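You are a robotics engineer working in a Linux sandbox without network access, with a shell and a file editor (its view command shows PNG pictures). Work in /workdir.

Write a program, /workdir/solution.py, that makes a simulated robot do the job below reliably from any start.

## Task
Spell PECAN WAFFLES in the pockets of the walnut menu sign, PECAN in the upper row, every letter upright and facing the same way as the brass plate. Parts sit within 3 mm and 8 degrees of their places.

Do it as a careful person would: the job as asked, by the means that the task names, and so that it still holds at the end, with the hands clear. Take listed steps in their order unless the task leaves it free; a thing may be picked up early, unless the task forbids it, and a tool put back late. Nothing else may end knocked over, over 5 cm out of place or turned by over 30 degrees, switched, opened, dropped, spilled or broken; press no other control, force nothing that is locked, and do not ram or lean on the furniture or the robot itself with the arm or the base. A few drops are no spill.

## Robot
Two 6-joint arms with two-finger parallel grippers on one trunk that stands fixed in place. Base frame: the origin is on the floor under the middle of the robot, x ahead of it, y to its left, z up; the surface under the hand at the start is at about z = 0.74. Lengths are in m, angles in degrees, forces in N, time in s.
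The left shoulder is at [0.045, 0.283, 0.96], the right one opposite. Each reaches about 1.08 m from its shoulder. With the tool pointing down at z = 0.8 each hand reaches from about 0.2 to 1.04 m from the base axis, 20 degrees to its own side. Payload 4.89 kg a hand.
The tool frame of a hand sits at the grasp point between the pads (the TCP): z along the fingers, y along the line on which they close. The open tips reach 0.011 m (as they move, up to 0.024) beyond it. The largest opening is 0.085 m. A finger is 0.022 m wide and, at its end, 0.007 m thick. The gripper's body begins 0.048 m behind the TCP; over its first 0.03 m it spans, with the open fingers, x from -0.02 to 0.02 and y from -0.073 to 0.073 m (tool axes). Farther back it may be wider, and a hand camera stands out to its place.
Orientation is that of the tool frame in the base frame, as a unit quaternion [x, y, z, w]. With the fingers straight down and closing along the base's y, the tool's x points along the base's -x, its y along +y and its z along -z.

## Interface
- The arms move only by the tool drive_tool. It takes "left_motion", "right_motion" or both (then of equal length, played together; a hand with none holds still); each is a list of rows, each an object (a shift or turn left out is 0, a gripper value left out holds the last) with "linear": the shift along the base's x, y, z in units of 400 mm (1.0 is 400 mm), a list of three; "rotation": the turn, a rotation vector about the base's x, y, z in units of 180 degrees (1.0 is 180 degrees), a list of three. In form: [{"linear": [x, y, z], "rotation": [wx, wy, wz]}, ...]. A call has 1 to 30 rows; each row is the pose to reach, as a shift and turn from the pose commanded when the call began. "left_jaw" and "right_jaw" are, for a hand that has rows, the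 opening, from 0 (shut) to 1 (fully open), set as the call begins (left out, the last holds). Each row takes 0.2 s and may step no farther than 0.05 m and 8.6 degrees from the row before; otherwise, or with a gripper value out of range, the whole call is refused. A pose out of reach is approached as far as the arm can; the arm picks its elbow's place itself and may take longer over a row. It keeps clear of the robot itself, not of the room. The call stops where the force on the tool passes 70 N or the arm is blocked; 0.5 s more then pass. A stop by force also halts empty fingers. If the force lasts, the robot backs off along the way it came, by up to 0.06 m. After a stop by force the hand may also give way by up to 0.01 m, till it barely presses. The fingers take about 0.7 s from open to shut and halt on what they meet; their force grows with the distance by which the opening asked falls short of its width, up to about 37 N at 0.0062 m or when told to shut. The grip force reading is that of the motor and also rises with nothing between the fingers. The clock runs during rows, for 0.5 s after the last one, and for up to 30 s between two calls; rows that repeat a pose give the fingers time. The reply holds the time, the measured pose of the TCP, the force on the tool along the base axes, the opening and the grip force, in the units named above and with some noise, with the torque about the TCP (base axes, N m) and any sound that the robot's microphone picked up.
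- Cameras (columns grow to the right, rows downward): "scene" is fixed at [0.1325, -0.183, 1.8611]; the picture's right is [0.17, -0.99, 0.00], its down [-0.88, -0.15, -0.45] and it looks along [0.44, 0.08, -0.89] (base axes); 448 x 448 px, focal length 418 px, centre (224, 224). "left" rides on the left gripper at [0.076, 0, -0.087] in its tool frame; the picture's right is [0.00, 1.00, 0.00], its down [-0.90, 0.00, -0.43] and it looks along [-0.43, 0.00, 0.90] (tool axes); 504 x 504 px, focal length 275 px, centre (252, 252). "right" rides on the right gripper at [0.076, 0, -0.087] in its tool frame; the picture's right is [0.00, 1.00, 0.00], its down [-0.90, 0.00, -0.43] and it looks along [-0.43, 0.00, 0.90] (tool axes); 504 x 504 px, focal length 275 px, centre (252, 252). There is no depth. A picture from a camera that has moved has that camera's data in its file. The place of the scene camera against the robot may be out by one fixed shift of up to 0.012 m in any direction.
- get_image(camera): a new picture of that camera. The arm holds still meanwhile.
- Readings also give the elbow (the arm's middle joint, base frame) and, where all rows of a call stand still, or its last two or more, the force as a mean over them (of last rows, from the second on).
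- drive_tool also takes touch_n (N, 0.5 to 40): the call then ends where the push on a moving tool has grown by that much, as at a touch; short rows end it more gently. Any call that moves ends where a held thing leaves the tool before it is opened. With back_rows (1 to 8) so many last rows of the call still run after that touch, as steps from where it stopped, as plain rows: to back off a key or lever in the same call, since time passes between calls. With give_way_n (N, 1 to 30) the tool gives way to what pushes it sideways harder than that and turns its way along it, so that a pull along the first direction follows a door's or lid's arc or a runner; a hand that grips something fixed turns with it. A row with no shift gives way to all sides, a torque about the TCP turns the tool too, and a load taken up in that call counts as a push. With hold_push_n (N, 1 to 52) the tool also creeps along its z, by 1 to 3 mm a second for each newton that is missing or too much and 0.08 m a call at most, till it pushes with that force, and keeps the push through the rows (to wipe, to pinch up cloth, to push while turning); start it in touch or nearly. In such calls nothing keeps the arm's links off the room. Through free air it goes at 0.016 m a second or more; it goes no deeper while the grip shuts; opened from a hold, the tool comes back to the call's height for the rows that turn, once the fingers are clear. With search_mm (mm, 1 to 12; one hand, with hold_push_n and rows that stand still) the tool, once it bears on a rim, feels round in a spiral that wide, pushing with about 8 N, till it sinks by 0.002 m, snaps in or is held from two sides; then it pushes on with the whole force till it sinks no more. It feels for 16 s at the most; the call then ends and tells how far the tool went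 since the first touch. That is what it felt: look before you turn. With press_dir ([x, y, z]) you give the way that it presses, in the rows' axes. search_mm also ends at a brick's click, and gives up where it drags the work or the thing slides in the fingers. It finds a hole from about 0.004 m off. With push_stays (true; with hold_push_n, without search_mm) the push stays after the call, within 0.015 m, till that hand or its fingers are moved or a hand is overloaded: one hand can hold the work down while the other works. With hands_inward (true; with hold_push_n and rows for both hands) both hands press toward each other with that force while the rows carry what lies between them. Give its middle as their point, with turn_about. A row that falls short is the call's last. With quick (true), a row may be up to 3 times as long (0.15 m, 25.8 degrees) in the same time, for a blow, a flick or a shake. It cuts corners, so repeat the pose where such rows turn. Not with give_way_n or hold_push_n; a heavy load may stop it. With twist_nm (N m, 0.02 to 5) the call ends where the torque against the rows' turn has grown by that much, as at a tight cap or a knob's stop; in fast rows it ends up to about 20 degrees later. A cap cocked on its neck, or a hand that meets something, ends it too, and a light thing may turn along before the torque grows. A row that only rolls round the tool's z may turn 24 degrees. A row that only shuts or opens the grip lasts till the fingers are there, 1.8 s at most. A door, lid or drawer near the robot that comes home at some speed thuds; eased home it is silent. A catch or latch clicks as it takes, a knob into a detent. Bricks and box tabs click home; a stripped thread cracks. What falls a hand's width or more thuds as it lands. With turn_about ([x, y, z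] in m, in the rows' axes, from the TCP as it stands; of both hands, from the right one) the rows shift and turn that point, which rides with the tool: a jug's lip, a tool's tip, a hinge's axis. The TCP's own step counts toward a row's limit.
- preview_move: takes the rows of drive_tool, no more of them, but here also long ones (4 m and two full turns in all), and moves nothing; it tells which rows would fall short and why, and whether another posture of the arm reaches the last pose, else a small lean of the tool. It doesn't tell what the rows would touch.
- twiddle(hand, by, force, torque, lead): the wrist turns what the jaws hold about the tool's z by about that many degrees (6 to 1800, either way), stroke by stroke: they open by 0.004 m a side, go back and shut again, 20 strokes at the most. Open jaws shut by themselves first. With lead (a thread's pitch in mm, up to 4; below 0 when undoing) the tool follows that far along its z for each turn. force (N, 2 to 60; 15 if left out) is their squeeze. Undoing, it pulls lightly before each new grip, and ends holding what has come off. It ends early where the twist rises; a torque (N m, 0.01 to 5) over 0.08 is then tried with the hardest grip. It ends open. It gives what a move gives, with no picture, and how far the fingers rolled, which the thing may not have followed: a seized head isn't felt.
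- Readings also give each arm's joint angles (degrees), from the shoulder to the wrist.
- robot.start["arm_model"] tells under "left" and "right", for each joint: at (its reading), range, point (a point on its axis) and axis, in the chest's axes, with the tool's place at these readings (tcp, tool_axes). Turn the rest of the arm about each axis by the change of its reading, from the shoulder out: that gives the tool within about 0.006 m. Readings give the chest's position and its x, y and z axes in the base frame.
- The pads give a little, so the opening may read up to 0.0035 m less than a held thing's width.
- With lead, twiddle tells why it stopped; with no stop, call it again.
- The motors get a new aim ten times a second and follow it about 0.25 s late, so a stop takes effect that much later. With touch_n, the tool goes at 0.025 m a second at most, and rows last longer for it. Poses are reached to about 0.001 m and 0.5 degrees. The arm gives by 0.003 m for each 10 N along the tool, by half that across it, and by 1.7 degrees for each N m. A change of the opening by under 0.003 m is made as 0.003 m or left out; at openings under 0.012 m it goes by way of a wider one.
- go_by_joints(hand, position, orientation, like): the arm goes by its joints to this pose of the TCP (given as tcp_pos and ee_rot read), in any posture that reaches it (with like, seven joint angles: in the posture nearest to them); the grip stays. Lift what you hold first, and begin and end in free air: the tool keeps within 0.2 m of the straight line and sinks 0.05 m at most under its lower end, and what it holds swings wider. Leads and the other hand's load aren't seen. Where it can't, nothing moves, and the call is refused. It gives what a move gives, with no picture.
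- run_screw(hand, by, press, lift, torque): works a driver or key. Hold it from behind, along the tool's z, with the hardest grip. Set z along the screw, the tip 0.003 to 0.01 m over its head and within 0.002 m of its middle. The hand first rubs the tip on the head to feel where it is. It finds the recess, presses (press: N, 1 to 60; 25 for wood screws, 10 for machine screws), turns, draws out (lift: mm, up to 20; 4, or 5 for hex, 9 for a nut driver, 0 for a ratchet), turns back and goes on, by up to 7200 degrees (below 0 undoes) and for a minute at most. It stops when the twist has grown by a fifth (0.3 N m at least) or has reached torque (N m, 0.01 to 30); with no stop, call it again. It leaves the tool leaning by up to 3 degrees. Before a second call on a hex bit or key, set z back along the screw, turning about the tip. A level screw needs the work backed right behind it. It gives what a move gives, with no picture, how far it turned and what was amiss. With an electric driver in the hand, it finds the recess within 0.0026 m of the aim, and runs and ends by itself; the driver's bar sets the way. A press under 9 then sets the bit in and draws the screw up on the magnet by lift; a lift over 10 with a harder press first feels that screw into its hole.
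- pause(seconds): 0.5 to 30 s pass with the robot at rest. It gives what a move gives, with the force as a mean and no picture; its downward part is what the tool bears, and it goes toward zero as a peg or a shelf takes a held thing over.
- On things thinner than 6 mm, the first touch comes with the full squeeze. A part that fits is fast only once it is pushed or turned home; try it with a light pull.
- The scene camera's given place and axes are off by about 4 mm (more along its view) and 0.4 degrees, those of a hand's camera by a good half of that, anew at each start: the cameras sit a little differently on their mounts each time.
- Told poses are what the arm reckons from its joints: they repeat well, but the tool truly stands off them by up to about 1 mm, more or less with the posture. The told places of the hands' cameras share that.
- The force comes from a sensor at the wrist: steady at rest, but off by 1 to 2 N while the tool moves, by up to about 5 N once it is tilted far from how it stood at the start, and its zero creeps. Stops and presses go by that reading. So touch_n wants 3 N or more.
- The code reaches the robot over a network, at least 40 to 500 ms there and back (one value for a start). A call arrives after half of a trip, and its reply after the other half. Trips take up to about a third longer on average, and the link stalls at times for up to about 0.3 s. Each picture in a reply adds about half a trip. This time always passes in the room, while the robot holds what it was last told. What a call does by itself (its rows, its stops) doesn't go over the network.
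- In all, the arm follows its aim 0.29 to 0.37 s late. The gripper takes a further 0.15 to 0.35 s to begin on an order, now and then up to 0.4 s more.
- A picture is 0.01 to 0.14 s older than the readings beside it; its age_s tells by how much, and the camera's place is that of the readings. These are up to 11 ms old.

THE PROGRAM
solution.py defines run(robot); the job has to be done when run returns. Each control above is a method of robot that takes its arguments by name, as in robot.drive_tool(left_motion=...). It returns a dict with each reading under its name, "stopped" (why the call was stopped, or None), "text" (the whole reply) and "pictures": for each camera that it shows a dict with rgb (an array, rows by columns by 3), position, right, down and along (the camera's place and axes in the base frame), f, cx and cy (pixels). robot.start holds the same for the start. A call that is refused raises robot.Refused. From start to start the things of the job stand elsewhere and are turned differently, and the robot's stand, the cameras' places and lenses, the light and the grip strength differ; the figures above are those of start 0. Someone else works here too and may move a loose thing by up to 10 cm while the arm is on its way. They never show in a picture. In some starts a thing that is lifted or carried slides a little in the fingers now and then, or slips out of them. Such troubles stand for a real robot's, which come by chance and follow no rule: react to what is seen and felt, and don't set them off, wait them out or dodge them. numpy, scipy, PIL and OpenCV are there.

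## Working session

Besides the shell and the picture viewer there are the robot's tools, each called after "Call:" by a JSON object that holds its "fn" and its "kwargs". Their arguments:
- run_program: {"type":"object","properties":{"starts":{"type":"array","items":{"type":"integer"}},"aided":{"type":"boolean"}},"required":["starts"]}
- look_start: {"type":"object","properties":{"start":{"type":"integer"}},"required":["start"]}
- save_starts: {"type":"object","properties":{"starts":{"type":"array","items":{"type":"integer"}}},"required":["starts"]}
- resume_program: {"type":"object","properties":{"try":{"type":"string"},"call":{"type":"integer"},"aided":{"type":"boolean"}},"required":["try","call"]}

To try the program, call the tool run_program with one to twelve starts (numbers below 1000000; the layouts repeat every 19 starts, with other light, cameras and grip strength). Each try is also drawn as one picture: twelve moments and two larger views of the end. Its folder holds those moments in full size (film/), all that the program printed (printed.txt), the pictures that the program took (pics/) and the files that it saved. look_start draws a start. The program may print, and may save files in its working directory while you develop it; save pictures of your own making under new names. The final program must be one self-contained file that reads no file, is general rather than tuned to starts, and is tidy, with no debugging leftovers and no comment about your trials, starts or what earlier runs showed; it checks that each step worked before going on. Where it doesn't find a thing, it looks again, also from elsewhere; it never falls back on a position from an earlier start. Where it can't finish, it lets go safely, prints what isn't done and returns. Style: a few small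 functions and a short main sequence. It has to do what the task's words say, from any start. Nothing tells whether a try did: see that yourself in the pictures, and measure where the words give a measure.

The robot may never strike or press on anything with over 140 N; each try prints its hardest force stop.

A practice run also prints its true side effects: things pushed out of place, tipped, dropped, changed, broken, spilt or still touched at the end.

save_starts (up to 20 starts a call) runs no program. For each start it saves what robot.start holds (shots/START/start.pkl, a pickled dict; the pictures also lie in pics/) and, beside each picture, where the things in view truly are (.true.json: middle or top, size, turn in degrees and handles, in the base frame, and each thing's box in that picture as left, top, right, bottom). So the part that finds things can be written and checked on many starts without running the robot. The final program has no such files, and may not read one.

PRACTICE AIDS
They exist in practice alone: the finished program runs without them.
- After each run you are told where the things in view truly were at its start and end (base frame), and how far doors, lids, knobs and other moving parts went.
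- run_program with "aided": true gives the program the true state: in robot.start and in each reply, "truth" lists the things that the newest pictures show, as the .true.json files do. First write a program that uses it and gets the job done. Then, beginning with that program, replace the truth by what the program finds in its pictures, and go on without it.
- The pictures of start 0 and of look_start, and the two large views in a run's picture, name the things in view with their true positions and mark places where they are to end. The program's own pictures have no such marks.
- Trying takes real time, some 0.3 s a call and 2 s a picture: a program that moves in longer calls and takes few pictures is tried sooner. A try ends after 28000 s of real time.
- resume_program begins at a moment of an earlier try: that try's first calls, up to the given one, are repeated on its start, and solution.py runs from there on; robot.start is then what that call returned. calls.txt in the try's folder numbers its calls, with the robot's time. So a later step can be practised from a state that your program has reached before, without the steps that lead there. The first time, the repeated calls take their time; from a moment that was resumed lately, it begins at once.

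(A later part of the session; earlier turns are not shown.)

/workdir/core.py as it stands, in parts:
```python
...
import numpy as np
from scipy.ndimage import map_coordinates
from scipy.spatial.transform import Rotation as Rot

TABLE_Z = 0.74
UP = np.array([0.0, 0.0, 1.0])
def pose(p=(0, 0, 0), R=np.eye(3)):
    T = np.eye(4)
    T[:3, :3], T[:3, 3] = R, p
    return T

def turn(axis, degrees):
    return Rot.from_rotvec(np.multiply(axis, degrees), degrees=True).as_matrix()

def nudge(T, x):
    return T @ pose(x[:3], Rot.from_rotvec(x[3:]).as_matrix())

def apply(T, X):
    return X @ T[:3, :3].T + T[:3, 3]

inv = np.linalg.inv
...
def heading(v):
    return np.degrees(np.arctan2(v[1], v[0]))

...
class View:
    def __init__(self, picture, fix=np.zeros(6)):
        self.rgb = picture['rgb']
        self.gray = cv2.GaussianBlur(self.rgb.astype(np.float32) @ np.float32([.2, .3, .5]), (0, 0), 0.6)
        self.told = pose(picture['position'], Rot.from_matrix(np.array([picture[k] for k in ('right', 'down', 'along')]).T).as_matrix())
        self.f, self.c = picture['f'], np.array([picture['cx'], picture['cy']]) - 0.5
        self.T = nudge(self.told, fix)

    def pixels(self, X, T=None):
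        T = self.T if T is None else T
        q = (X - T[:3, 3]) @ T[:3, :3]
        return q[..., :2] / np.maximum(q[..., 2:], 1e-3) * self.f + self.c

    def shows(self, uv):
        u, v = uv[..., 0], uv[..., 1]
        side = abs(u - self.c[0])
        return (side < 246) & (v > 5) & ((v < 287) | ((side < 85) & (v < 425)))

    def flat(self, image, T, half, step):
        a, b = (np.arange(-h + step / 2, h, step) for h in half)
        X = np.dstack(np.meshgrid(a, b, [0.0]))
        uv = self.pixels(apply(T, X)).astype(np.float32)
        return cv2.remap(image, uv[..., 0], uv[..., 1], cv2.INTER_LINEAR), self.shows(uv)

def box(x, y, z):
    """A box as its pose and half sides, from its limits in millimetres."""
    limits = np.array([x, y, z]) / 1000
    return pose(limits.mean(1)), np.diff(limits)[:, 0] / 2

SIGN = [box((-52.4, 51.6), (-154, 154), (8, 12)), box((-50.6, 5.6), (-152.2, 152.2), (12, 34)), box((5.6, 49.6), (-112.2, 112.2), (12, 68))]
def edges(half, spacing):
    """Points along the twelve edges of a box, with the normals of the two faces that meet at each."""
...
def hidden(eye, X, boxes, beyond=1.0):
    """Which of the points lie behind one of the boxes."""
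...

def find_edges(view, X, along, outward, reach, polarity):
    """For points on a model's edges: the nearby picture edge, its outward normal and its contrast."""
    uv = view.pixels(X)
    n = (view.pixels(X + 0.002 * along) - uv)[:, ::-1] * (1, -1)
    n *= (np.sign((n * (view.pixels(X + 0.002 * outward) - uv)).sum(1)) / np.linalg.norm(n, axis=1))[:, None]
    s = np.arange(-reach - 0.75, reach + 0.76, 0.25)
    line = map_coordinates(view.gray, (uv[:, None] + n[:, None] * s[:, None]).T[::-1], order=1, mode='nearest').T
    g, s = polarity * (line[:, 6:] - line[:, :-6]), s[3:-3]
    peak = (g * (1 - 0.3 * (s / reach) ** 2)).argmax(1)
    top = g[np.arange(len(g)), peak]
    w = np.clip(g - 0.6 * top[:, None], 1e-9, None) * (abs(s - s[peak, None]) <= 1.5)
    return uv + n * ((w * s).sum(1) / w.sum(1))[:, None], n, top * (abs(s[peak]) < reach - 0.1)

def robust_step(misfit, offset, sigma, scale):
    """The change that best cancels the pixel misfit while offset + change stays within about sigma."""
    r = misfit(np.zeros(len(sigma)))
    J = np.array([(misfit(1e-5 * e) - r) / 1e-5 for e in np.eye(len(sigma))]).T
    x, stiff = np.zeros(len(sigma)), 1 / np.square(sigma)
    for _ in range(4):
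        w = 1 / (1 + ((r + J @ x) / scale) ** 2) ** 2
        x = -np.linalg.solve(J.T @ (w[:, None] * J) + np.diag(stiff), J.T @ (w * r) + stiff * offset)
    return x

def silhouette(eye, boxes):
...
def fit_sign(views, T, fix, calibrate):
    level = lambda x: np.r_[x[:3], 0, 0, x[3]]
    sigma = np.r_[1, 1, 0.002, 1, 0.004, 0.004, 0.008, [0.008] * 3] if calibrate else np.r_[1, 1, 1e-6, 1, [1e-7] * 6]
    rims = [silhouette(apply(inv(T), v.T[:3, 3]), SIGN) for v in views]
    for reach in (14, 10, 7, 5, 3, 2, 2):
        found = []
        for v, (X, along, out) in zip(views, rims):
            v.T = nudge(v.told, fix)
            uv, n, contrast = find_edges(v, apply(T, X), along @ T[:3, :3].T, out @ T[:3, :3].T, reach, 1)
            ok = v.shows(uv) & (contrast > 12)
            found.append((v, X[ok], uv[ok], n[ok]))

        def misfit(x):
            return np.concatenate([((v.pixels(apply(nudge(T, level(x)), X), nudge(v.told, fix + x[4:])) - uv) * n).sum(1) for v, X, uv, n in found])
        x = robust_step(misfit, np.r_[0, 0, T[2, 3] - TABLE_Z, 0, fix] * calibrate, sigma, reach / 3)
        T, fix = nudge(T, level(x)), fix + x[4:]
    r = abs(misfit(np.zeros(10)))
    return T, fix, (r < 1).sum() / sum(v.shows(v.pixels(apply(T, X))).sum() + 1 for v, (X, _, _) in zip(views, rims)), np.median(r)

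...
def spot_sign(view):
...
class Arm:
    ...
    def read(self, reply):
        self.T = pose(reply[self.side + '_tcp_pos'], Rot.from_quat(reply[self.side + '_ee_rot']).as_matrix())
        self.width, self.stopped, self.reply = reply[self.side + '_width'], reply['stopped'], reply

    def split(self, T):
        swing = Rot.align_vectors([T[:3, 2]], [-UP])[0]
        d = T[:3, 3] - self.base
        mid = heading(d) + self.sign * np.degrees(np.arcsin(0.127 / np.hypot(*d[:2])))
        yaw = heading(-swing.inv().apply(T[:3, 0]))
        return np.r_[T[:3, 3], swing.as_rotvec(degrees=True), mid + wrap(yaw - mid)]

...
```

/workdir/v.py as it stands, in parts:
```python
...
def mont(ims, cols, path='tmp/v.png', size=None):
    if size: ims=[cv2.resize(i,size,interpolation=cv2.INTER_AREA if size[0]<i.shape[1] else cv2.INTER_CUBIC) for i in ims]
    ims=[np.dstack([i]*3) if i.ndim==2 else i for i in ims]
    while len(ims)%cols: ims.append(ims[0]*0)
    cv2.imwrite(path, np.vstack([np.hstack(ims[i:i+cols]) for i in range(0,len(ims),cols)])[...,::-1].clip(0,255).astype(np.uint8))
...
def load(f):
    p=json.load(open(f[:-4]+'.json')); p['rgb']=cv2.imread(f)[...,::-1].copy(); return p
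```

Call:
{"fn": "run_program", "kwargs": {"starts": [20,24,27,32,37], "aided": true}}

```text
start 20: the program ran to its end; ended at 156 s after 80 calls; force stops 0; side effects: none; picture: runs/007_start20/film.png
truly, at the start (base frame, m): letter a tile middle [0.701, 0.445, 0.747], turned 165.0 degrees; letter a tile middle [0.767, 0.407, 0.767], turned -4.0 degrees; letter c tile middle [0.657, 0.301, 0.775], turned 94.0 degrees; letter e tile middle [0.758, 0.353, 0.809], turned -89.0 degrees; letter e tile middle [0.759, 0.297, 0.809], turned -89.0 degrees; letter f tile middle [0.76, 0.241, 0.809], turned -89.0 degrees; letter f tile middle [0.761, 0.185, 0.809], turned -89.0 degrees; letter l tile middle [0.697, -0.258, 0.781], turned -89.0 degrees; letter n tile middle [0.63, -0.292, 0.775], turned 110.0 degrees; letter p tile middle [0.59, -0.39, 0.757], turned -27.0 degrees; letter s tile middle [0.77, -0.313, 0.809], turned -89.0 degrees; letter w tile middle [0.772, -0.425, 0.809], turned -89.0 degrees; letter r tile middle [0.769, -0.257, 0.809], turned -89.0 degrees; walnut menu sign middle [0.706, -0.037, 0.778], turned -89.0 degrees; letter b tile middle [0.688, 0.24, 0.781], turned -89.0 degrees; sign board middle [0.749, -0.036, 0.744], turned -89.0 degrees
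truly, at the end (base frame, m): letter a tile middle [0.701, 0.445, 0.747], turned 165.0 degrees; letter a tile middle [0.767, 0.407, 0.767], turned -4.0 degrees; letter c tile middle [0.657, 0.301, 0.775], turned 94.0 degrees; letter e tile middle [0.758, 0.353, 0.809], turned -89.0 degrees; letter e tile middle [0.759, 0.297, 0.809], turned -89.0 degrees; letter f tile middle [0.76, 0.241, 0.809], turned -89.0 degrees; letter f tile middle [0.761, 0.185, 0.809], turned -89.0 degrees; letter l tile middle [0.697, -0.258, 0.781], turned -89.0 degrees; letter n tile middle [0.63, -0.292, 0.775], turned 110.0 degrees; letter p tile middle [0.59, -0.39, 0.757], turned -27.0 degrees; letter s tile middle [0.77, -0.313, 0.809], turned -89.0 degrees; letter w tile middle [0.772, -0.425, 0.809], turned -89.0 degrees; letter o tile middle [0.699, -0.37, 0.781], turned -89.0 degrees; letter t tile middle [0.771, -0.369, 0.809], turned -89.0 degrees; letter b tile middle [0.688, 0.24, 0.781], turned -89.0 degrees; right letter holder middle [0.735, -0.341, 0.77], turned -89.0 degrees
coarse [0.99, 0.77, 0.99, 0.77, 0.99, 0.77, 0.99, 0.77, 0.99, 0.77] [ 0.7071 -0.0351  0.7399]
right [ 0.7076 -0.0366  0.7413] 1.02 [-2.   0.5 -1.5] [-0.   0.1  0.1] 0.98 0.14
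left [ 0.7069 -0.0367  0.7356] 0.92 [0.2 0.8 7. ] [-0.03 -0.06  0.03] 0.86 0.26

start 24: the program ran to its end; ended at 163 s after 86 calls; force stops 0; side effects: none; picture: runs/007_start24/film.png
truly, at the start (base frame, m): letter a tile middle [0.572, 0.507, 0.747], turned 169.0 degrees; letter a tile middle [0.626, 0.378, 0.781], turned -93.0 degrees; letter c tile middle [0.579, 0.241, 0.775], turned -47.0 degrees; letter e tile middle [0.7, 0.43, 0.809], turned -93.0 degrees; letter e tile middle [0.698, 0.374, 0.809], turned -93.0 degrees; letter f tile middle [0.695, 0.319, 0.809], turned -93.0 degrees; letter f tile middle [0.692, 0.263, 0.809], turned -93.0 degrees; letter l tile middle [0.486, -0.189, 0.747], turned 107.0 degrees; letter n tile middle [0.456, -0.356, 0.747], turned 81.0 degrees; letter p tile middle [0.543, -0.367, 0.775], turned -92.0 degrees; letter s tile middle [0.668, -0.235, 0.809], turned -93.0 degrees; letter w tile middle [0.662, -0.347, 0.809], turned -93.0 degrees; letter b tile middle [0.623, 0.322, 0.781], turned -93.0 degrees; letter r tile middle [0.67, -0.179, 0.809], turned -93.0 degrees; left letter holder middle [0.661, 0.348, 0.77], turned -93.0 degrees; walnut menu sign middle [0.623, 0.045, 0.778], turned -93.0 degrees
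truly, at the end (base frame, m): letter a tile middle [0.572, 0.507, 0.747], turned 169.0 degrees; letter a tile middle [0.626, 0.378, 0.781], turned -93.0 degrees; letter c tile middle [0.579, 0.241, 0.775], turned -47.0 degrees; letter e tile middle [0.7, 0.43, 0.809], turned -93.0 degrees; letter e tile middle [0.698, 0.374, 0.809], turned -93.0 degrees; letter f tile middle [0.695, 0.319, 0.809], turned -93.0 degrees; letter f tile middle [0.692, 0.263, 0.809], turned -93.0 degrees; letter l tile middle [0.486, -0.189, 0.747], turned 107.0 degrees; letter n tile middle [0.456, -0.356, 0.747], turned 81.0 degrees; letter p tile middle [0.543, -0.367, 0.775], turned -92.0 degrees; letter s tile middle [0.668, -0.235, 0.809], turned -93.0 degrees; letter w tile middle [0.662, -0.347, 0.809], turned -93.0 degrees; letter b tile middle [0.623, 0.322, 0.781], turned -93.0 degrees; letter o tile middle [0.593, -0.287, 0.781], turned -93.0 degrees; letter t tile middle [0.665, -0.291, 0.809], turned -93.0 degrees; left letter holder middle [0.661, 0.348, 0.77], turned -93.0 degrees
coarse [0.9, 0.72, 0.9, 0.72, 0.9, 0.72] [0.6274 0.0479 0.7402]
right [0.6237 0.045  0.741 ] -2.7 [-0.4  3.   2.3] [ 0.11  0.11 -0.08] 0.93 0.18
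off cal [ 0.4 -0.5  0.8]
left [0.6234 0.0449 0.74  ] -2.96 [ 0.9  3.7 -2.4] [-0.12  0.    0.13] 0.94 0.16

start 27: the program ran to its end; ended at 183 s after 79 calls; force stops 0; side effects: none; picture: runs/007_start27/film.png
truly, at the start (base frame, m): letter a tile middle [0.712, 0.311, 0.775], turned 6.0 degrees; letter a tile middle [0.7, 0.247, 0.775], turned 34.0 degrees; letter c tile middle [0.819, 0.513, 0.757], turned 98.0 degrees; letter e tile middle [0.857, 0.418, 0.809], turned -104.0 degrees; letter e tile middle [0.843, 0.364, 0.809], turned -104.0 degrees; letter f tile middle [0.83, 0.31, 0.809], turned -104.0 degrees; letter f tile middle [0.816, 0.255, 0.809], turned -104.0 degrees; letter l tile middle [0.637, -0.155, 0.781], turned -104.0 degrees; letter n tile middle [0.484, -0.287, 0.747], turned 116.0 degrees; letter p tile middle [0.578, -0.355, 0.775], turned -7.0 degrees; letter s tile middle [0.693, -0.227, 0.809], turned -104.0 degrees; letter w tile middle [0.665, -0.336, 0.809], turned -104.0 degrees; letter r tile middle [0.707, -0.173, 0.809], turned -104.0 degrees; letter o tile middle [0.61, -0.264, 0.781], turned -104.0 degrees; letter t tile middle [0.679, -0.282, 0.809], turned -104.0 degrees; right letter holder middle [0.652, -0.246, 0.77], turned -104.0 degrees
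truly, at the end (base frame, m): letter a tile middle [0.712, 0.311, 0.775], turned 6.0 degrees; letter a tile middle [0.7, 0.247, 0.775], turned 34.0 degrees; letter c tile middle [0.819, 0.513, 0.757], turned 98.0 degrees; letter e tile middle [0.857, 0.418, 0.809], turned -104.0 degrees; letter e tile middle [0.843, 0.364, 0.809], turned -104.0 degrees; letter f tile middle [0.83, 0.31, 0.809], turned -104.0 degrees; letter f tile middle [0.816, 0.255, 0.809], turned -104.0 degrees; letter l tile middle [0.637, -0.155, 0.781], turned -104.0 degrees; letter n tile middle [0.484, -0.287, 0.747], turned 116.0 degrees; letter p tile middle [0.578, -0.355, 0.775], turned -7.0 degrees; letter s tile middle [0.693, -0.227, 0.809], turned -104.0 degrees; letter w tile middle [0.665, -0.336, 0.809], turned -104.0 degrees; letter o tile middle [0.61, -0.264, 0.781], turned -104.0 degrees; letter t tile middle [0.679, -0.282, 0.809], turned -104.0 degrees; right letter holder middle [0.652, -0.246, 0.77], turned -104.0 degrees; letter b tile middle [0.76, 0.327, 0.781], turned -104.0 degrees
coarse [0.99, 0.81, 0.98, 0.81, 0.98, 0.81] [0.7046 0.0555 0.7398]
right [0.7046 0.0555 0.7405] -14.25 [-0.4  0.1 -3.5] [ 0.08  0.13 -0.32] 0.95 0.16
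left [0.7054 0.0554 0.7408] -14.3 [ 0.3  1.3 -2.2] [-0.02 -0.1   0.14] 0.95 0.15
off survey [-0.2 -0.9  0.3]
off survey [0.7 1.  0.3]

start 32: the program ran to its end; ended at 203 s after 92 calls; force stops 0; side effects: none; picture: runs/007_start32/film.png
truly, at the start (base frame, m): letter a tile middle [0.6, 0.167, 0.747], turned -81.0 degrees; letter a tile middle [0.788, 0.522, 0.767], turned 131.0 degrees; letter c tile middle [0.666, 0.547, 0.757], turned 121.0 degrees; letter e tile middle [0.782, 0.463, 0.809], turned -90.0 degrees; letter e tile middle [0.781, 0.407, 0.809], turned -90.0 degrees; letter f tile middle [0.781, 0.351, 0.809], turned -90.0 degrees; letter f tile middle [0.781, 0.295, 0.809], turned -90.0 degrees; letter l tile middle [0.738, -0.374, 0.767], turned -15.0 degrees; letter n tile middle [0.619, -0.151, 0.767], turned -78.0 degrees; letter p tile middle [0.649, -0.301, 0.775], turned -107.0 degrees; letter s tile middle [0.778, -0.203, 0.809], turned -90.0 degrees; letter w tile middle [0.777, -0.315, 0.809], turned -90.0 degrees; letter r tile middle [0.778, -0.147, 0.809], turned -90.0 degrees; letter o tile middle [0.705, -0.258, 0.781], turned -90.0 degrees; letter t tile middle [0.777, -0.259, 0.809], turned -90.0 degrees; right letter holder middle [0.742, -0.231, 0.77], turned -90.0 degrees
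truly, at the end (base frame, m): letter a tile middle [0.6, 0.167, 0.747], turned -81.0 degrees; letter a tile middle [0.788, 0.522, 0.767], turned 131.0 degrees; letter c tile middle [0.666, 0.547, 0.757], turned 121.0 degrees; letter e tile middle [0.782, 0.463, 0.809], turned -90.0 degrees; letter e tile middle [0.781, 0.407, 0.809], turned -90.0 degrees; letter f tile middle [0.781, 0.351, 0.809], turned -90.0 degrees; letter f tile middle [0.781, 0.295, 0.809], turned -90.0 degrees; letter l tile middle [0.738, -0.374, 0.767], turned -15.0 degrees; letter n tile middle [0.619, -0.151, 0.767], turned -78.0 degrees; letter p tile middle [0.649, -0.301, 0.775], turned -107.0 degrees; letter s tile middle [0.778, -0.203, 0.809], turned -90.0 degrees; letter w tile middle [0.777, -0.315, 0.809], turned -90.0 degrees; letter b tile middle [0.709, 0.352, 0.781], turned -90.0 degrees; letter o tile middle [0.705, -0.258, 0.781], turned -90.0 degrees; left letter holder middle [0.746, 0.379, 0.77], turned -90.0 degrees; letter t tile middle [0.777, -0.259, 0.809], turned -90.0 degrees
coarse [0.99, 0.82, 0.99, 0.82, 0.99, 0.82] [0.7191 0.0747 0.7396]
right [0.7221 0.0749 0.7405] -0.54 [-0.3  2.3 -4.4] [-0.13  0.01  0.17] 0.98 0.12
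left [0.7221 0.0752 0.741 ] -0.49 [-1.6 -1.2 -0.1] [ 0.03 -0.02  0.1 ] 0.97 0.16

start 37: the program ran to its end; ended at 161 s after 78 calls; force stops 0; side effects: none; picture: runs/007_start37/film.png
truly, at the start (base frame, m): letter a tile middle [0.641, 0.111, 0.775], turned 26.0 degrees; letter a tile middle [0.641, 0.049, 0.775], turned -107.0 degrees; letter c tile middle [0.668, 0.037, 0.781], turned -102.0 degrees; letter e tile middle [0.773, 0.186, 0.809], turned -102.0 degrees; letter e tile middle [0.762, 0.131, 0.809], turned -102.0 degrees; letter f tile middle [0.75, 0.077, 0.809], turned -102.0 degrees; letter f tile middle [0.738, 0.022, 0.809], turned -102.0 degrees; letter l tile middle [0.574, -0.395, 0.781], turned -102.0 degrees; letter n tile middle [0.501, -0.458, 0.775], turned -125.0 degrees; letter p tile middle [0.456, -0.394, 0.757], turned -43.0 degrees; letter s tile middle [0.633, -0.465, 0.809], turned -102.0 degrees; letter w tile middle [0.609, -0.574, 0.809], turned -102.0 degrees; walnut menu sign middle [0.634, -0.182, 0.778], turned -102.0 degrees; letter r tile middle [0.644, -0.41, 0.809], turned -102.0 degrees; letter b tile middle [0.679, 0.092, 0.781], turned -102.0 degrees; left letter holder middle [0.721, 0.111, 0.77], turned -102.0 degrees
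truly, at the end (base frame, m): letter a tile middle [0.641, 0.111, 0.775], turned 26.0 degrees; letter a tile middle [0.641, 0.049, 0.775], turned -107.0 degrees; letter c tile middle [0.668, 0.037, 0.781], turned -102.0 degrees; letter e tile middle [0.773, 0.186, 0.809], turned -102.0 degrees; letter e tile middle [0.762, 0.131, 0.809], turned -102.0 degrees; letter f tile middle [0.75, 0.077, 0.809], turned -102.0 degrees; letter f tile middle [0.738, 0.022, 0.809], turned -102.0 degrees; letter l tile middle [0.574, -0.395, 0.781], turned -102.0 degrees; letter n tile middle [0.501, -0.458, 0.775], turned -125.0 degrees; letter p tile middle [0.456, -0.394, 0.757], turned -43.0 degrees; letter s tile middle [0.633, -0.465, 0.809], turned -102.0 degrees; letter w tile middle [0.609, -0.574, 0.809], turned -102.0 degrees; letter o tile middle [0.55, -0.504, 0.781], turned -102.0 degrees; letter t tile middle [0.621, -0.52, 0.809], turned -102.0 degrees; letter r tile middle [0.644, -0.41, 0.809], turned -102.0 degrees; right letter holder middle [0.592, -0.485, 0.77], turned -102.0 degrees
coarse [0.98, 0.85, 0.98, 0.88, 0.97, 0.89] [ 0.6342 -0.1809  0.7404]
off cal [-0.2 -0.8  0.6]
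right [ 0.6358 -0.1818  0.7407] -12.33 [-0.2  0.5  6.4] [ 0.18 -0.13  0.13] 0.95 0.17
off cal [-1.5  3.9  5.3]
left [ 0.635  -0.1824  0.7333] -12.18 [-1.  -3.9  1.2] [ 0.15  0.13 -0.08] 0.84 0.17
```

```bash
cd /workdir
cat > t4.py <<'E'
from core import *; from v import *; import pickle
ims=[]
for r in ('006_start19','006_start22','007_start32'):
    L=pickle.load(open(f'runs/{r}/log.pkl','rb'))
    P=[p for p in L['pics'] if p[1]=='survey']
    ims+=[P[i][2]['rgb'][:330] for i in (3,7,9)]
mont(ims,3)
E
python3 t4.py
```

```text
(no output)
```

View /workdir/tmp/v.png

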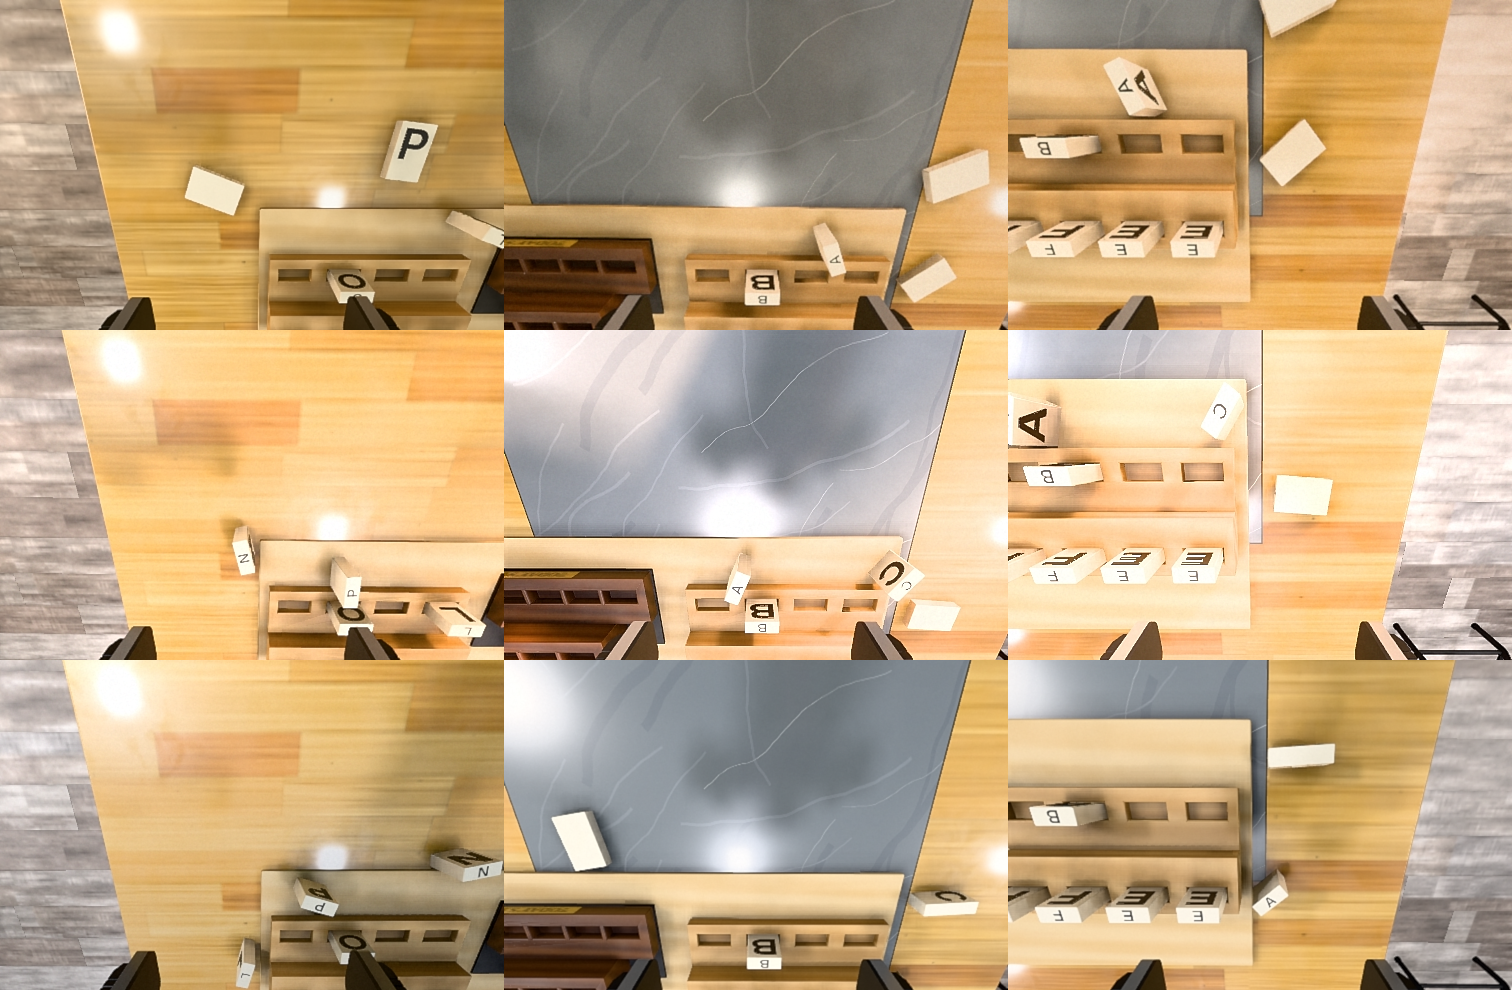

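```bash
cd /workdir
cat > t5.py <<'E'
from core import *; from v import *; import pickle
RUNS=['006_start19','006_start22']+['007_start%d'%s for s in (20,24,27,32,37)]
if __name__=='__main__':
  for r in RUNS:
    L=pickle.load(open(f'runs/{r}/log.pkl','rb'))
    S=spot_sign(View(L['pics'][0][2]))[0][0]
    for side in ('right','left'):
        V=[View(p[2]) for p in L['pics'] if p[0]==side and p[1]=='cal']
        S1,fix,sup,med=fit_sign(V,S,np.zeros(6),True)
        per=[]
        for v in V:
            v.T=nudge(v.told,fix)
            X,al,out=silhouette(apply(inv(S1),v.T[:3,3]),SIGN)
            uv,n,g=find_edges(v,apply(S1,X),al@S1[:3,:3].T,out@S1[:3,:3].T,3,1)
            e=((uv-v.pixels(apply(S1,X)))*n).sum(1); ok=v.shows(uv)&(g>12); per.append('%.2f/%d'%(np.median(abs(e[ok])),ok.sum()))
        print(r,side,S1[:3,3].round(4),heading(S1[:3,0]).round(2),(fix[:3]*1e3).round(1),np.degrees(fix[3:]).round(2),round(sup,2),*per)
E
python3 t5.py
```

```text
006_start19 right [ 0.6462 -0.1567  0.7412] -7.33 [ 1.4  0.8 -3.1] [ 0.13 -0.09  0.25] 0.97 0.11/134 0.15/92 0.11/149 0.18/168 0.23/105 0.16/135
006_start19 left [ 0.646  -0.1573  0.7414] -7.51 [0.5 1.1 2.9] [-0.03 -0.02  0.08] 0.97 0.19/126 0.25/93 0.15/151 0.13/160 0.23/105 0.22/125
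006_start22 right [ 0.6263 -0.0169  0.7404] 7.33 [ 1.   0.6 -3. ] [ 0.08 -0.2  -0.01] 0.97 0.18/135 0.17/96 0.18/149 0.15/166 0.19/106 0.23/136
006_start22 left [ 0.6266 -0.0169  0.7409] 7.33 [ 0.6  2.2 -0.1] [ 0.02 -0.12  0.18] 0.97 0.15/126 0.11/94 0.14/151 0.10/165 0.19/105 0.19/127
007_start20 right [ 0.7076 -0.0366  0.7413] 1.02 [-2.   0.5 -1.5] [-0.   0.1  0.1] 0.98 0.13/134 0.10/96 0.10/149 0.19/168 0.27/111 0.15/126
007_start20 left [ 0.7069 -0.0367  0.7356] 0.92 [0.2 0.8 7. ] [-0.03 -0.06  0.03] 0.86 0.20/127 0.28/89 0.25/142 0.47/150 0.24/108 0.26/122
007_start24 right [0.6237 0.045  0.741 ] -2.7 [-0.4  3.   2.3] [ 0.11  0.11 -0.08] 0.93 0.23/130 0.13/93 0.17/127 0.20/155 0.16/104 0.19/123
007_start24 left [0.6234 0.0449 0.74  ] -2.96 [ 0.9  3.7 -2.4] [-0.12  0.    0.13] 0.94 0.18/125 0.15/88 0.21/148 0.18/160 0.11/105 0.16/122
007_start27 right [0.7046 0.0555 0.7405] -14.25 [-0.4  0.1 -3.5] [ 0.08  0.13 -0.32] 0.95 0.13/133 0.23/90 0.11/149 0.19/157 0.28/112 0.14/135
007_start27 left [0.7054 0.0554 0.7408] -14.3 [ 0.3  1.3 -2.2] [-0.02 -0.1   0.14] 0.95 0.14/121 0.13/85 0.14/149 0.16/156 0.21/113 0.15/126
007_start32 right [0.7221 0.0749 0.7405] -0.54 [-0.3  2.3 -4.4] [-0.13  0.01  0.17] 0.98 0.14/135 0.12/93 0.10/140 0.08/169 0.12/112 0.13/126
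007_start32 left [0.7221 0.0752 0.741 ] -0.49 [-1.6 -1.2 -0.1] [ 0.03 -0.02  0.1 ] 0.97 0.12/123 0.29/92 0.11/149 0.14/168 0.21/113 0.19/125
007_start37 right [ 0.6358 -0.1818  0.7407] -12.33 [-0.2  0.5  6.4] [ 0.18 -0.13  0.13] 0.95 0.14/126 0.32/93 0.10/149 0.28/160 0.14/105 0.17/126
007_start37 left [ 0.635  -0.1824  0.7333] -12.18 [-1.  -3.9  1.2] [ 0.15  0.13 -0.08] 0.84 0.20/145 0.15/96 0.10/149 1.05/155 0.21/111 0.17/136
```

```bash
cd /workdir; python3 - <<'E'
s=open('core.py').read()
s=s.replace("""    for reach in (14, 10, 7, 5, 3, 2, 2):
        found = []""","""    for reach in (14, 10, 7, 5, 3, 2, 2):
        found = []
        sigma[2] = 0.0005 if calibrate and reach < 3 else 1e-5""")
s=s.replace("""        self.told =""","""        blue = cv2.GaussianBlur(self.rgb[..., 2].astype(np.float32), (0, 0), 0.6)
        self.pale = np.log(blue + 60)
        self.told =""")
open('core.py','w').write(s)
E
python3 t5.py | cut -c1-110 | grep -E "start(20|37)"
cat > tiles.py <<'E'
from core import *

TILE = np.array([0.0075, 0.017, 0.027])
RESTS = [np.eye(3), turn((1, 0, 0), 90), turn((0, 1, 0), 90)]
BOARD = box((-87, 173), (-430, 430), (0, 8))
HOLDERS = [box(x, (y - 113, y + 113), (8, z)) for y in (-305, 305) for x, z in (((-33, 23), 24), ((23, 79), 52))]

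def sweep(views, centre, radius, heights, step=0.0015):
    """Tile poses whose upper face stands out as a pale rectangle when the views are laid on a level plane."""
    n = 2 * int(radius / step)
    best = np.zeros((n, n), np.float32)
    which = np.zeros((n, n), np.int32)
    poses = []
    for z in heights:
        slope, count = np.zeros((n, n, 2), np.float32), np.zeros((n, n, 1), np.float32)
        for v in views:
            img, seen = v.flat(v.pale, pose((*centre[:2], z)), (n * step / 2,) * 2, step)
            g = np.dstack([cv2.Sobel(img, -1, 1, 0), cv2.Sobel(img, -1, 0, 1)]) / 4
            slope += g * seen[..., None] / (np.hypot(g[..., :1], g[..., 1:]) + 0.12)
            count += seen[..., None]
        slope /= np.maximum(count, 1) + 0.5
        for yaw in np.arange(0, 90, 7.5):
            M = cv2.getRotationMatrix2D(((n - 1) / 2,) * 2, yaw, 1)
            gx, gy = cv2.split(cv2.transform(cv2.warpAffine(slope, M, (n, n)), M[:, :2]))
            for R in (turn(UP, k) @ rest for rest in RESTS for k in (0, 90)):
                a, b, h = abs(R) @ TILE
                if z - 2 * h < TABLE_Z - 0.004:
                    continue
                sx, sy = cv2.blur(gx, (1, int(b / step) * 2 - 1)), cv2.blur(gy, (int(a / step) * 2 - 1, 1))
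                i, j = round(a / step), round(b / step)
                sides = np.roll(sx, i, 1), -np.roll(sx, -i, 1), np.roll(sy, j, 0), -np.roll(sy, -j, 0)
                score = 0.6 * np.minimum(np.minimum(*sides[:2]), np.minimum(*sides[2:])) + 0.1 * sum(sides)
                score = cv2.warpAffine(score, M, (n, n), flags=cv2.WARP_INVERSE_MAP | cv2.INTER_NEAREST)
                better = score > best
                best[better], which[better] = score[better], len(poses)
                poses.append((z - h, turn(UP, yaw) @ R))
    for j, i in np.argwhere((best >= cv2.dilate(best, np.ones((9, 9)))) & (best > 0.17)):
        z, R = poses[which[j, i]]
        yield best[j, i], pose((*(centre[:2] + (np.array([i, j]) - (n - 1) / 2) * step), z), R)
E
cat > t6.py <<'E'
from tiles import *; from v import *; import pickle,time,sys
from t5 import RUNS
def data(r):
    L=pickle.load(open(f'runs/{r}/log.pkl','rb'))
    S=spot_sign(View(L['pics'][0][2]))[0][0]; out={}
    for side in ('right','left'):
        S1,fix,sup,med=fit_sign([View(p[2]) for p in L['pics'] if p[0]==side and p[1]=='cal'],S,np.zeros(6),True)
        out[side]=(S1,fix,[View(p[2],fix) for p in L['pics'] if p[0]==side and p[1]=='survey'],[(View(p[2],fix),p[3]) for p in L['pics'] if p[0]==side and p[1]=='close'])
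    T={}
    for t in L['truth'].values():
        if 'tile' in t['name'] and not any(np.linalg.norm(np.subtract(t['centre'],k))<.005 for k in T): T[tuple(t['centre'])]=t
    return out,list(T.values())
if __name__=='__main__':
  for r in RUNS:
    D,T=data(r)
    for side,sg in (('right',-1),('left',1)):
        S,fix,V,_=D[side]; t0=time.time()
        H=sorted(sweep(V,apply(S,np.array([-.04,sg*.3,0])),.3,np.arange(.755,.85,.004)),key=lambda h:-h[0])
        mine=[t for t in T if (apply(inv(S),np.array(t['centre']))[1]>0)==(sg>0)]
        o=[];used=set()
        for t in mine:
            d=[np.linalg.norm(h[1][:3,3]-t['centre']) for h in H]; k=int(np.argmin(d)); used.add(k)
            o.append('%s:%.2f/%.0f'%(t['name'][7],H[k][0],d[k]*1e3))
        print(r[4:],side[0],'%.1fs'%(time.time()-t0),*o,'| false',len(H)-len(used),[round(float(h[0]),2) for k,h in enumerate(H) if k not in used][:3])
E
python3 t6.py
```

```text
007_start20 right [ 0.7076 -0.0366  0.7411] 1.02 [-2.   0.3 -1.4] [-0.03  0.1   0.1 ] 0.98 0.13/134 0.10/96 0.
007_start20 left [ 0.7069 -0.0367  0.7402] 0.88 [0.5 2.1 2.1] [-0.22 -0.12  0.01] 0.93 0.18/127 0.21/91 0.34/1
007_start37 right [ 0.6358 -0.1818  0.7405] -12.33 [-0.2  0.4  6.5] [ 0.16 -0.13  0.13] 0.95 0.13/126 0.32/93 
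007_start37 left [ 0.6349 -0.1823  0.7401] -12.13 [-1.1 -1.4 -5.1] [ 0.07  0.14 -0.15] 0.98 0.19/145 0.22/98 0
start19 r 11.0s l:0.47/2 n:0.60/1 p:0.64/1 s:0.49/3 w:0.50/3 r:0.46/3 o:0.54/3 t:0.51/3 | false 150 [0.33, 0.28, 0.28]
start19 l 10.6s a:0.56/5 a:0.49/3 c:0.53/1 e:0.47/3 e:0.48/3 f:0.47/3 f:0.42/3 b:0.58/3 | false 106 [0.56, 0.31, 0.3]
start22 r 8.1s l:0.45/3 n:0.52/1 p:0.55/2 s:0.41/3 w:0.42/3 r:0.35/3 o:0.52/4 t:0.43/3 | false 151 [0.27, 0.26, 0.26]
start22 l 6.6s a:0.50/1 a:0.45/1 c:0.41/1 e:0.39/3 e:0.38/3 f:0.38/3 f:0.35/3 b:0.52/3 | false 118 [0.36, 0.28, 0.28]
start20 r 8.2s l:0.54/3 n:0.47/1 p:0.61/1 s:0.45/3 w:0.46/3 r:0.42/3 o:0.56/3 t:0.46/3 | false 175 [0.32, 0.31, 0.31]
start20 l 9.2s a:0.53/5 a:0.43/5 c:0.46/1 e:0.33/2 e:0.39/3 f:0.38/3 f:0.34/3 b:0.56/3 | false 139 [0.34, 0.28, 0.28]
start24 r 8.4s l:0.63/1 n:0.56/1 p:0.56/2 s:0.50/3 w:0.50/3 r:0.46/3 t:0.51/3 o:0.58/3 | false 179 [0.3, 0.29, 0.28]
start24 l 8.6s a:0.62/1 a:0.56/3 c:0.52/1 e:0.48/3 e:0.51/3 f:0.50/3 f:0.45/3 b:0.62/1 | false 162 [0.36, 0.32, 0.31]
start27 r 6.9s l:0.54/3 n:0.47/1 p:0.59/1 s:0.43/3 w:0.45/3 r:0.39/3 t:0.45/3 o:0.57/3 | false 126 [0.59, 0.29, 0.29]
start27 l 8.0s a:0.57/2 a:0.49/5 c:0.55/1 e:0.45/3 e:0.47/3 f:0.48/3 f:0.37/3 b:0.59/1 | false 131 [0.47, 0.29, 0.26]
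start32 r 8.6s l:0.55/1 n:0.45/2 p:0.51/2 s:0.50/3 w:0.45/3 r:0.45/3 t:0.51/3 o:0.60/3 | false 161 [0.3, 0.3, 0.3]
start32 l 9.3s a:0.42/2 a:0.52/2 c:0.58/2 e:0.46/3 e:0.49/3 f:0.49/3 f:0.46/3 b:0.67/3 | false 172 [0.36, 0.34, 0.32]
start37 r 8.6s l:0.48/4 n:0.48/3 p:0.54/1 s:0.43/3 w:0.42/3 r:0.36/3 o:0.54/4 t:0.45/3 | false 142 [0.33, 0.28, 0.28]
start37 l 9.5s a:0.54/3 a:0.57/1 c:0.51/3 e:0.43/3 e:0.43/3 f:0.43/3 f:0.40/3 b:0.59/3 | false 110 [0.31, 0.3, 0.27]
```

```bash
cd /workdir; python3 - <<'E'
s=open('core.py').read()
a=s.index('def find_edges'); b=s.index('def robust_step')
s=s[:a]+'''def find_edges(view, X, along, outward, reach, shade):
    """For points on a model's edges: the nearby picture edge, its outward normal and its contrast.

    shade is 1 where the outside must be lighter, -1 where it must be darker and 0 where any change counts."""
    uv = view.pixels(X)
    n = (view.pixels(X + 0.002 * along) - uv)[:, ::-1] * (1, -1)
    n *= (np.sign((n * (view.pixels(X + 0.002 * outward) - uv)).sum(1)) / np.linalg.norm(n, axis=1))[:, None]
    s = np.arange(-reach - 0.75, reach + 0.76, 0.25)
    line = view.sample(uv[:, None] + n[:, None] * s[:, None])
    change, s = line[:, 6:] - line[:, :-6], s[3:-3]
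    shade = np.reshape(shade, (-1, 1))
    g = np.where(shade == 0, np.sqrt(np.square(change) @ TINT), shade * (change @ TINT))
    peak = (g * (1 - 0.3 * (s / reach) ** 2)).argmax(1)
    top = g[np.arange(len(g)), peak]
    w = np.clip(g - 0.6 * top[:, None], 1e-9, None) * (abs(s - s[peak, None]) <= 1.5)
    return uv + n * ((w * s).sum(1) / w.sum(1))[:, None], n, top * (abs(s[peak]) < reach - 0.1)

'''+s[b:]
s=s.replace("""        self.gray = cv2.GaussianBlur(self.rgb.astype(np.float32) @ np.float32([.2, .3, .5]), (0, 0), 0.6)
        blue = cv2.GaussianBlur(self.rgb[..., 2].astype(np.float32), (0, 0), 0.6)
        self.pale = np.log(blue + 60)
""","""        self.smooth = cv2.GaussianBlur(self.rgb.astype(np.float32), (0, 0), 0.6)
        self.pale = np.log(self.smooth[..., 2] + 60)
""")
s=s.replace("""    def shows(""","""    def sample(self, uv):
        return cv2.remap(self.smooth, np.float32(uv), None, cv2.INTER_LINEAR, borderMode=cv2.BORDER_REPLICATE)

    def shows(""")
s=s.replace("UP = np","TINT = np.float32([0.2, 0.3, 0.5])\nUP = np",1).replace("from scipy.ndimage import map_coordinates\n","")
open('core.py','w').write(s)
E
cat >> tiles.py <<'E'

TILE_EDGES = edges(TILE, 0.002)

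def tile_edges(view, T, blockers):
    """The edge points of a tile that the view shows: place, direction, outward direction, and whether they rim its upper face."""
    X, a, b = TILE_EDGES
    eye, up = apply(inv(T), view.T[:3, 3]), T[2, :3]
    ray = (eye - X) / np.linalg.norm(eye - X, axis=1, keepdims=True)
    swap = (np.where(np.minimum((a * ray).sum(1), (b * ray).sum(1)) > 0, (b - a) @ up, ((b - a) * ray).sum(1)) > 0)[:, None]
    face, other = np.where(swap, b, a), np.where(swap, a, b)
    upper = face @ up > 0.7
    P = apply(T, X)
    keep = ((face * ray).sum(1) > 0.15) & view.shows(view.pixels(P)) & ~hidden(view.T[:3, 3], P + 0.001 * UP, blockers)
    return X[keep], np.cross(a, b)[keep], other[keep], upper[keep]

def fit_tile(views, T, blockers, sigma, reaches=(4, 3, 2, 1.5)):
    """The pose near T that fits the pictures, and how well the upper face's edges and all others agree with it."""
    moved = np.zeros(6)
    for reach in reaches:
        found, seen = [], []
        for v in views:
            X, along, out, upper = tile_edges(v, T, blockers)
            if len(X):
                uv, n, contrast = find_edges(v, apply(T, X), along @ T[:3, :3].T, out @ T[:3, :3].T, reach, -1.0 * upper)
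                found.append((v, X, uv, n, (contrast > 6) * np.where(upper, 1, 0.5)))
                seen.append(upper)
        if not found:
            return T, 0, 0

        def shifted(x):
            return pose(T[:3, 3] + x[:3], Rot.from_rotvec(x[3:]).as_matrix() @ T[:3, :3])

        def misfit(x):
            P = shifted(x)
            return np.concatenate([((v.pixels(apply(P, X)) - uv) * n).sum(1) for v, X, uv, n, _ in found])
        weight = np.concatenate([f[4] for f in found])
        x = robust_step(misfit, weight, moved, sigma, reach / 2)
        good = (abs(misfit(x)) < 0.8) & (weight > 0)
        T, moved = shifted(x), moved + x
    upper = np.concatenate(seen)
    return T, good[upper].sum() / (upper.sum() + 3), good[~upper].sum() / ((~upper).sum() + 3)
E
python3 - <<'E'
s=open('/workdir/core.py').read()
s=s.replace("def robust_step(misfit, offset","def robust_step(misfit, weight, offset").replace("w = 1 / (1 + ((r","w = weight / (1 + ((r").replace("robust_step(misfit, np.r_","robust_step(misfit, 1, np.r_")
open('/workdir/core.py','w').write(s)
E
cat > t7.py <<'E'
from t6 import *
import os
R={}
for r in RUNS:
    D,T=data(r)
    for side,sg in (('right',-1),('left',1)):
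        S,fix,V,C=D[side]; t0=time.time()
        cf=f'tmp/H_{r}_{side}.pkl'
        if not os.path.exists(cf): pickle.dump(sorted(sweep(V,apply(S,np.array([-.04,sg*.3,0])),.3,np.arange(.755,.85,.004)),key=lambda h:-h[0]),open(cf,'wb'))
        H=pickle.load(open(cf,'rb'))[:30]
        B=[(S@P,h) for P,h in SIGN+HOLDERS+[BOARD]]
        F=[(s,*fit_tile(V,P,B,np.r_[[.01]*3,.02,.02,.3])) for s,P in H]
        o=[];fa=[];R[r,side]=[]
        for s,P,a,b in F:
            d=[np.linalg.norm(P[:3,3]-t['centre']) for t in T]; k=int(np.argmin(d)); t=T[k]
            tilt=np.degrees(np.arccos(abs(P[2,:3]).max()))
            if d[k]<.005:
                o.append('%s %.2f/%.2f %.1f,%.0f°'%(t['name'][7],a,b,d[k]*1e3,tilt)); R[r,side].append((t,P))
            else: fa.append((round(a,2),round(b,2),round(float(s),2),int(d[k]*1e3)))
        print(r[9:],side[0],*o,'| false',np.array(sorted(fa,key=lambda f:-f[0]-f[1])[:2]).tolist(),sep=' ')
pickle.dump(R,open('tmp/R.pkl','wb'))
E
python3 t7.py
```

```text
19 r p 0.99/0.39 1.3,0° n 0.95/0.34 2.2,0° o 0.86/0.79 1.9,1° t 0.76/0.68 2.4,1° w 0.81/0.62 1.9,1° s 0.76/0.82 2.2,0° l 0.75/0.78 2.3,1° r 0.94/0.59 2.5,1° | false [[0.43, 0.4, 0.26, 27.0], [0.78, 0.0, 0.24, 95.0]]
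19 l b 0.82/0.60 2.4,1° a 0.92/0.56 3.5,1° a 0.92/0.57 3.5,1° c 0.84/0.68 3.2,0° a 0.65/0.72 2.9,0° e 0.61/0.62 2.1,1° f 0.62/0.79 2.4,0° e 0.68/0.82 2.7,1° f 0.77/0.67 3.5,1° | false [[0.51, 0.45, 0.26, 29.0], [0.73, 0.11, 0.3, 213.0]]
22 r p 0.68/0.60 1.2,2° n 0.77/0.66 1.2,1° o 0.80/0.72 1.3,1° l 0.75/0.75 2.1,1° t 0.76/0.72 1.8,1° w 0.73/0.64 1.2,1° s 0.78/0.76 1.7,0° r 0.76/0.69 2.3,1° | false [[0.81, 0.35, 0.26, 193.0], [0.52, 0.57, 0.26, 15.0]]
22 l b 0.79/0.67 1.2,0° a 0.67/0.47 1.5,1° a 0.86/0.54 2.9,0° c 0.69/0.57 1.6,1° e 0.56/0.71 2.0,2° f 0.55/0.78 1.6,0° e 0.51/0.58 1.3,1° f 0.67/0.47 4.3,1° | false [[0.95, 0.25, 0.22, 144.0], [0.95, 0.14, 0.22, 147.0]]
20 r p 0.77/0.56 1.2,2° o 0.91/0.59 1.7,1° l 0.85/0.68 2.0,1° n 0.87/0.57 1.5,0° w 0.84/0.63 1.6,1° t 0.89/0.66 1.6,1° s 0.77/0.69 1.8,1° r 0.84/0.50 2.2,1° | false [[0.82, 0.36, 0.3, 244.0], [0.53, 0.52, 0.25, 16.0]]
20 l b 0.85/0.61 2.1,1° a 0.96/0.73 2.6,2° c 0.88/0.70 2.0,1° a 0.93/0.85 2.0,1° e 0.71/0.58 2.2,2° f 0.71/0.71 2.3,1° f 0.78/0.36 3.4,1° e 0.66/0.65 2.0,1° | false [[0.71, 0.34, 0.26, 233.0], [0.58, 0.43, 0.26, 28.0]]
24 r l 0.93/0.54 1.5,0° o 0.93/0.65 2.1,1° p 0.79/0.67 2.2,1° n 0.98/0.66 1.3,0° t 0.90/0.54 2.2,0° s 0.90/0.63 1.9,0° w 0.87/0.43 2.3,0° r 0.86/0.58 2.2,1° | false [[0.53, 0.58, 0.28, 16.0], [0.51, 0.52, 0.24, 47.0]]
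24 l a 0.99/0.64 1.1,0° b 0.81/0.68 1.0,1° a 0.85/0.67 1.0,1° c 0.85/0.68 1.4,1° e 0.85/0.52 0.8,1° f 0.85/0.64 1.1,1° e 0.75/0.56 1.0,0° f 0.80/0.55 2.2,1° | false [[0.93, 0.53, 0.23, 176.0], [0.39, 0.62, 0.28, 14.0]]
27 r p 0.92/0.79 2.0,0° p 0.92/0.78 2.0,0° o 0.95/0.73 2.1,1° l 0.91/0.56 2.3,1° n 0.86/0.59 1.4,0° w 0.76/0.61 1.8,1° t 0.95/0.58 1.7,1° s 0.95/0.58 1.6,1° r 0.85/0.53 2.1,1° | false [[0.61, 0.56, 0.29, 15.0], [0.38, 0.61, 0.24, 198.0]]
27 l b 0.94/0.65 1.6,1° a 0.82/0.68 1.6,0° c 0.92/0.44 2.4,1° a 0.89/0.65 1.6,0° f 0.89/0.46 1.8,1° e 0.89/0.62 1.8,2° e 0.89/0.62 1.8,2° e 0.91/0.65 1.8,1° f 0.80/0.43 3.1,1° | false [[0.33, 0.8, 0.23, 46.0], [0.64, 0.48, 0.25, 126.0]]
32 r o 0.85/0.74 1.7,1° l 0.83/0.71 1.0,1° t 0.83/0.65 2.0,0° p 0.81/0.70 1.8,1° s 0.83/0.65 1.7,1° r 0.91/0.48 1.8,1° w 0.81/0.53 1.2,1° n 0.68/0.56 2.0,1° | false [[0.77, 0.17, 0.26, 155.0], [0.78, 0.14, 0.3, 222.0]]
32 l b 0.86/0.79 1.7,1° c 0.93/0.70 2.1,1° a 0.90/0.93 1.8,1° e 0.69/0.60 2.1,0° f 0.73/0.68 2.0,0° e 0.82/0.66 1.9,1° f 0.90/0.49 3.3,1° a 0.79/0.60 2.3,1° | false [[0.65, 0.59, 0.26, 142.0], [0.62, 0.45, 0.26, 142.0]]
37 r p 0.83/0.62 1.9,1° o 0.84/0.70 2.3,1° l 0.87/0.66 2.7,1° n 0.84/0.62 2.3,1° t 0.85/0.57 1.9,0° s 0.85/0.66 2.0,0° w 0.84/0.44 1.9,1° r 0.90/0.51 3.0,0° | false [[0.58, 0.52, 0.24, 15.0], [0.73, 0.32, 0.25, 140.0]]
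37 l b 0.96/0.57 1.8,1° a 0.92/0.63 1.9,1° a 0.94/0.59 1.8,1° c 0.96/0.37 2.3,1° f 0.87/0.43 1.7,0° e 0.79/0.51 1.6,0° e 0.77/0.55 1.5,1° f 0.82/0.47 3.3,1° | false [[0.32, 0.67, 0.24, 50.0], [0.56, 0.39, 0.22, 28.0]]
```

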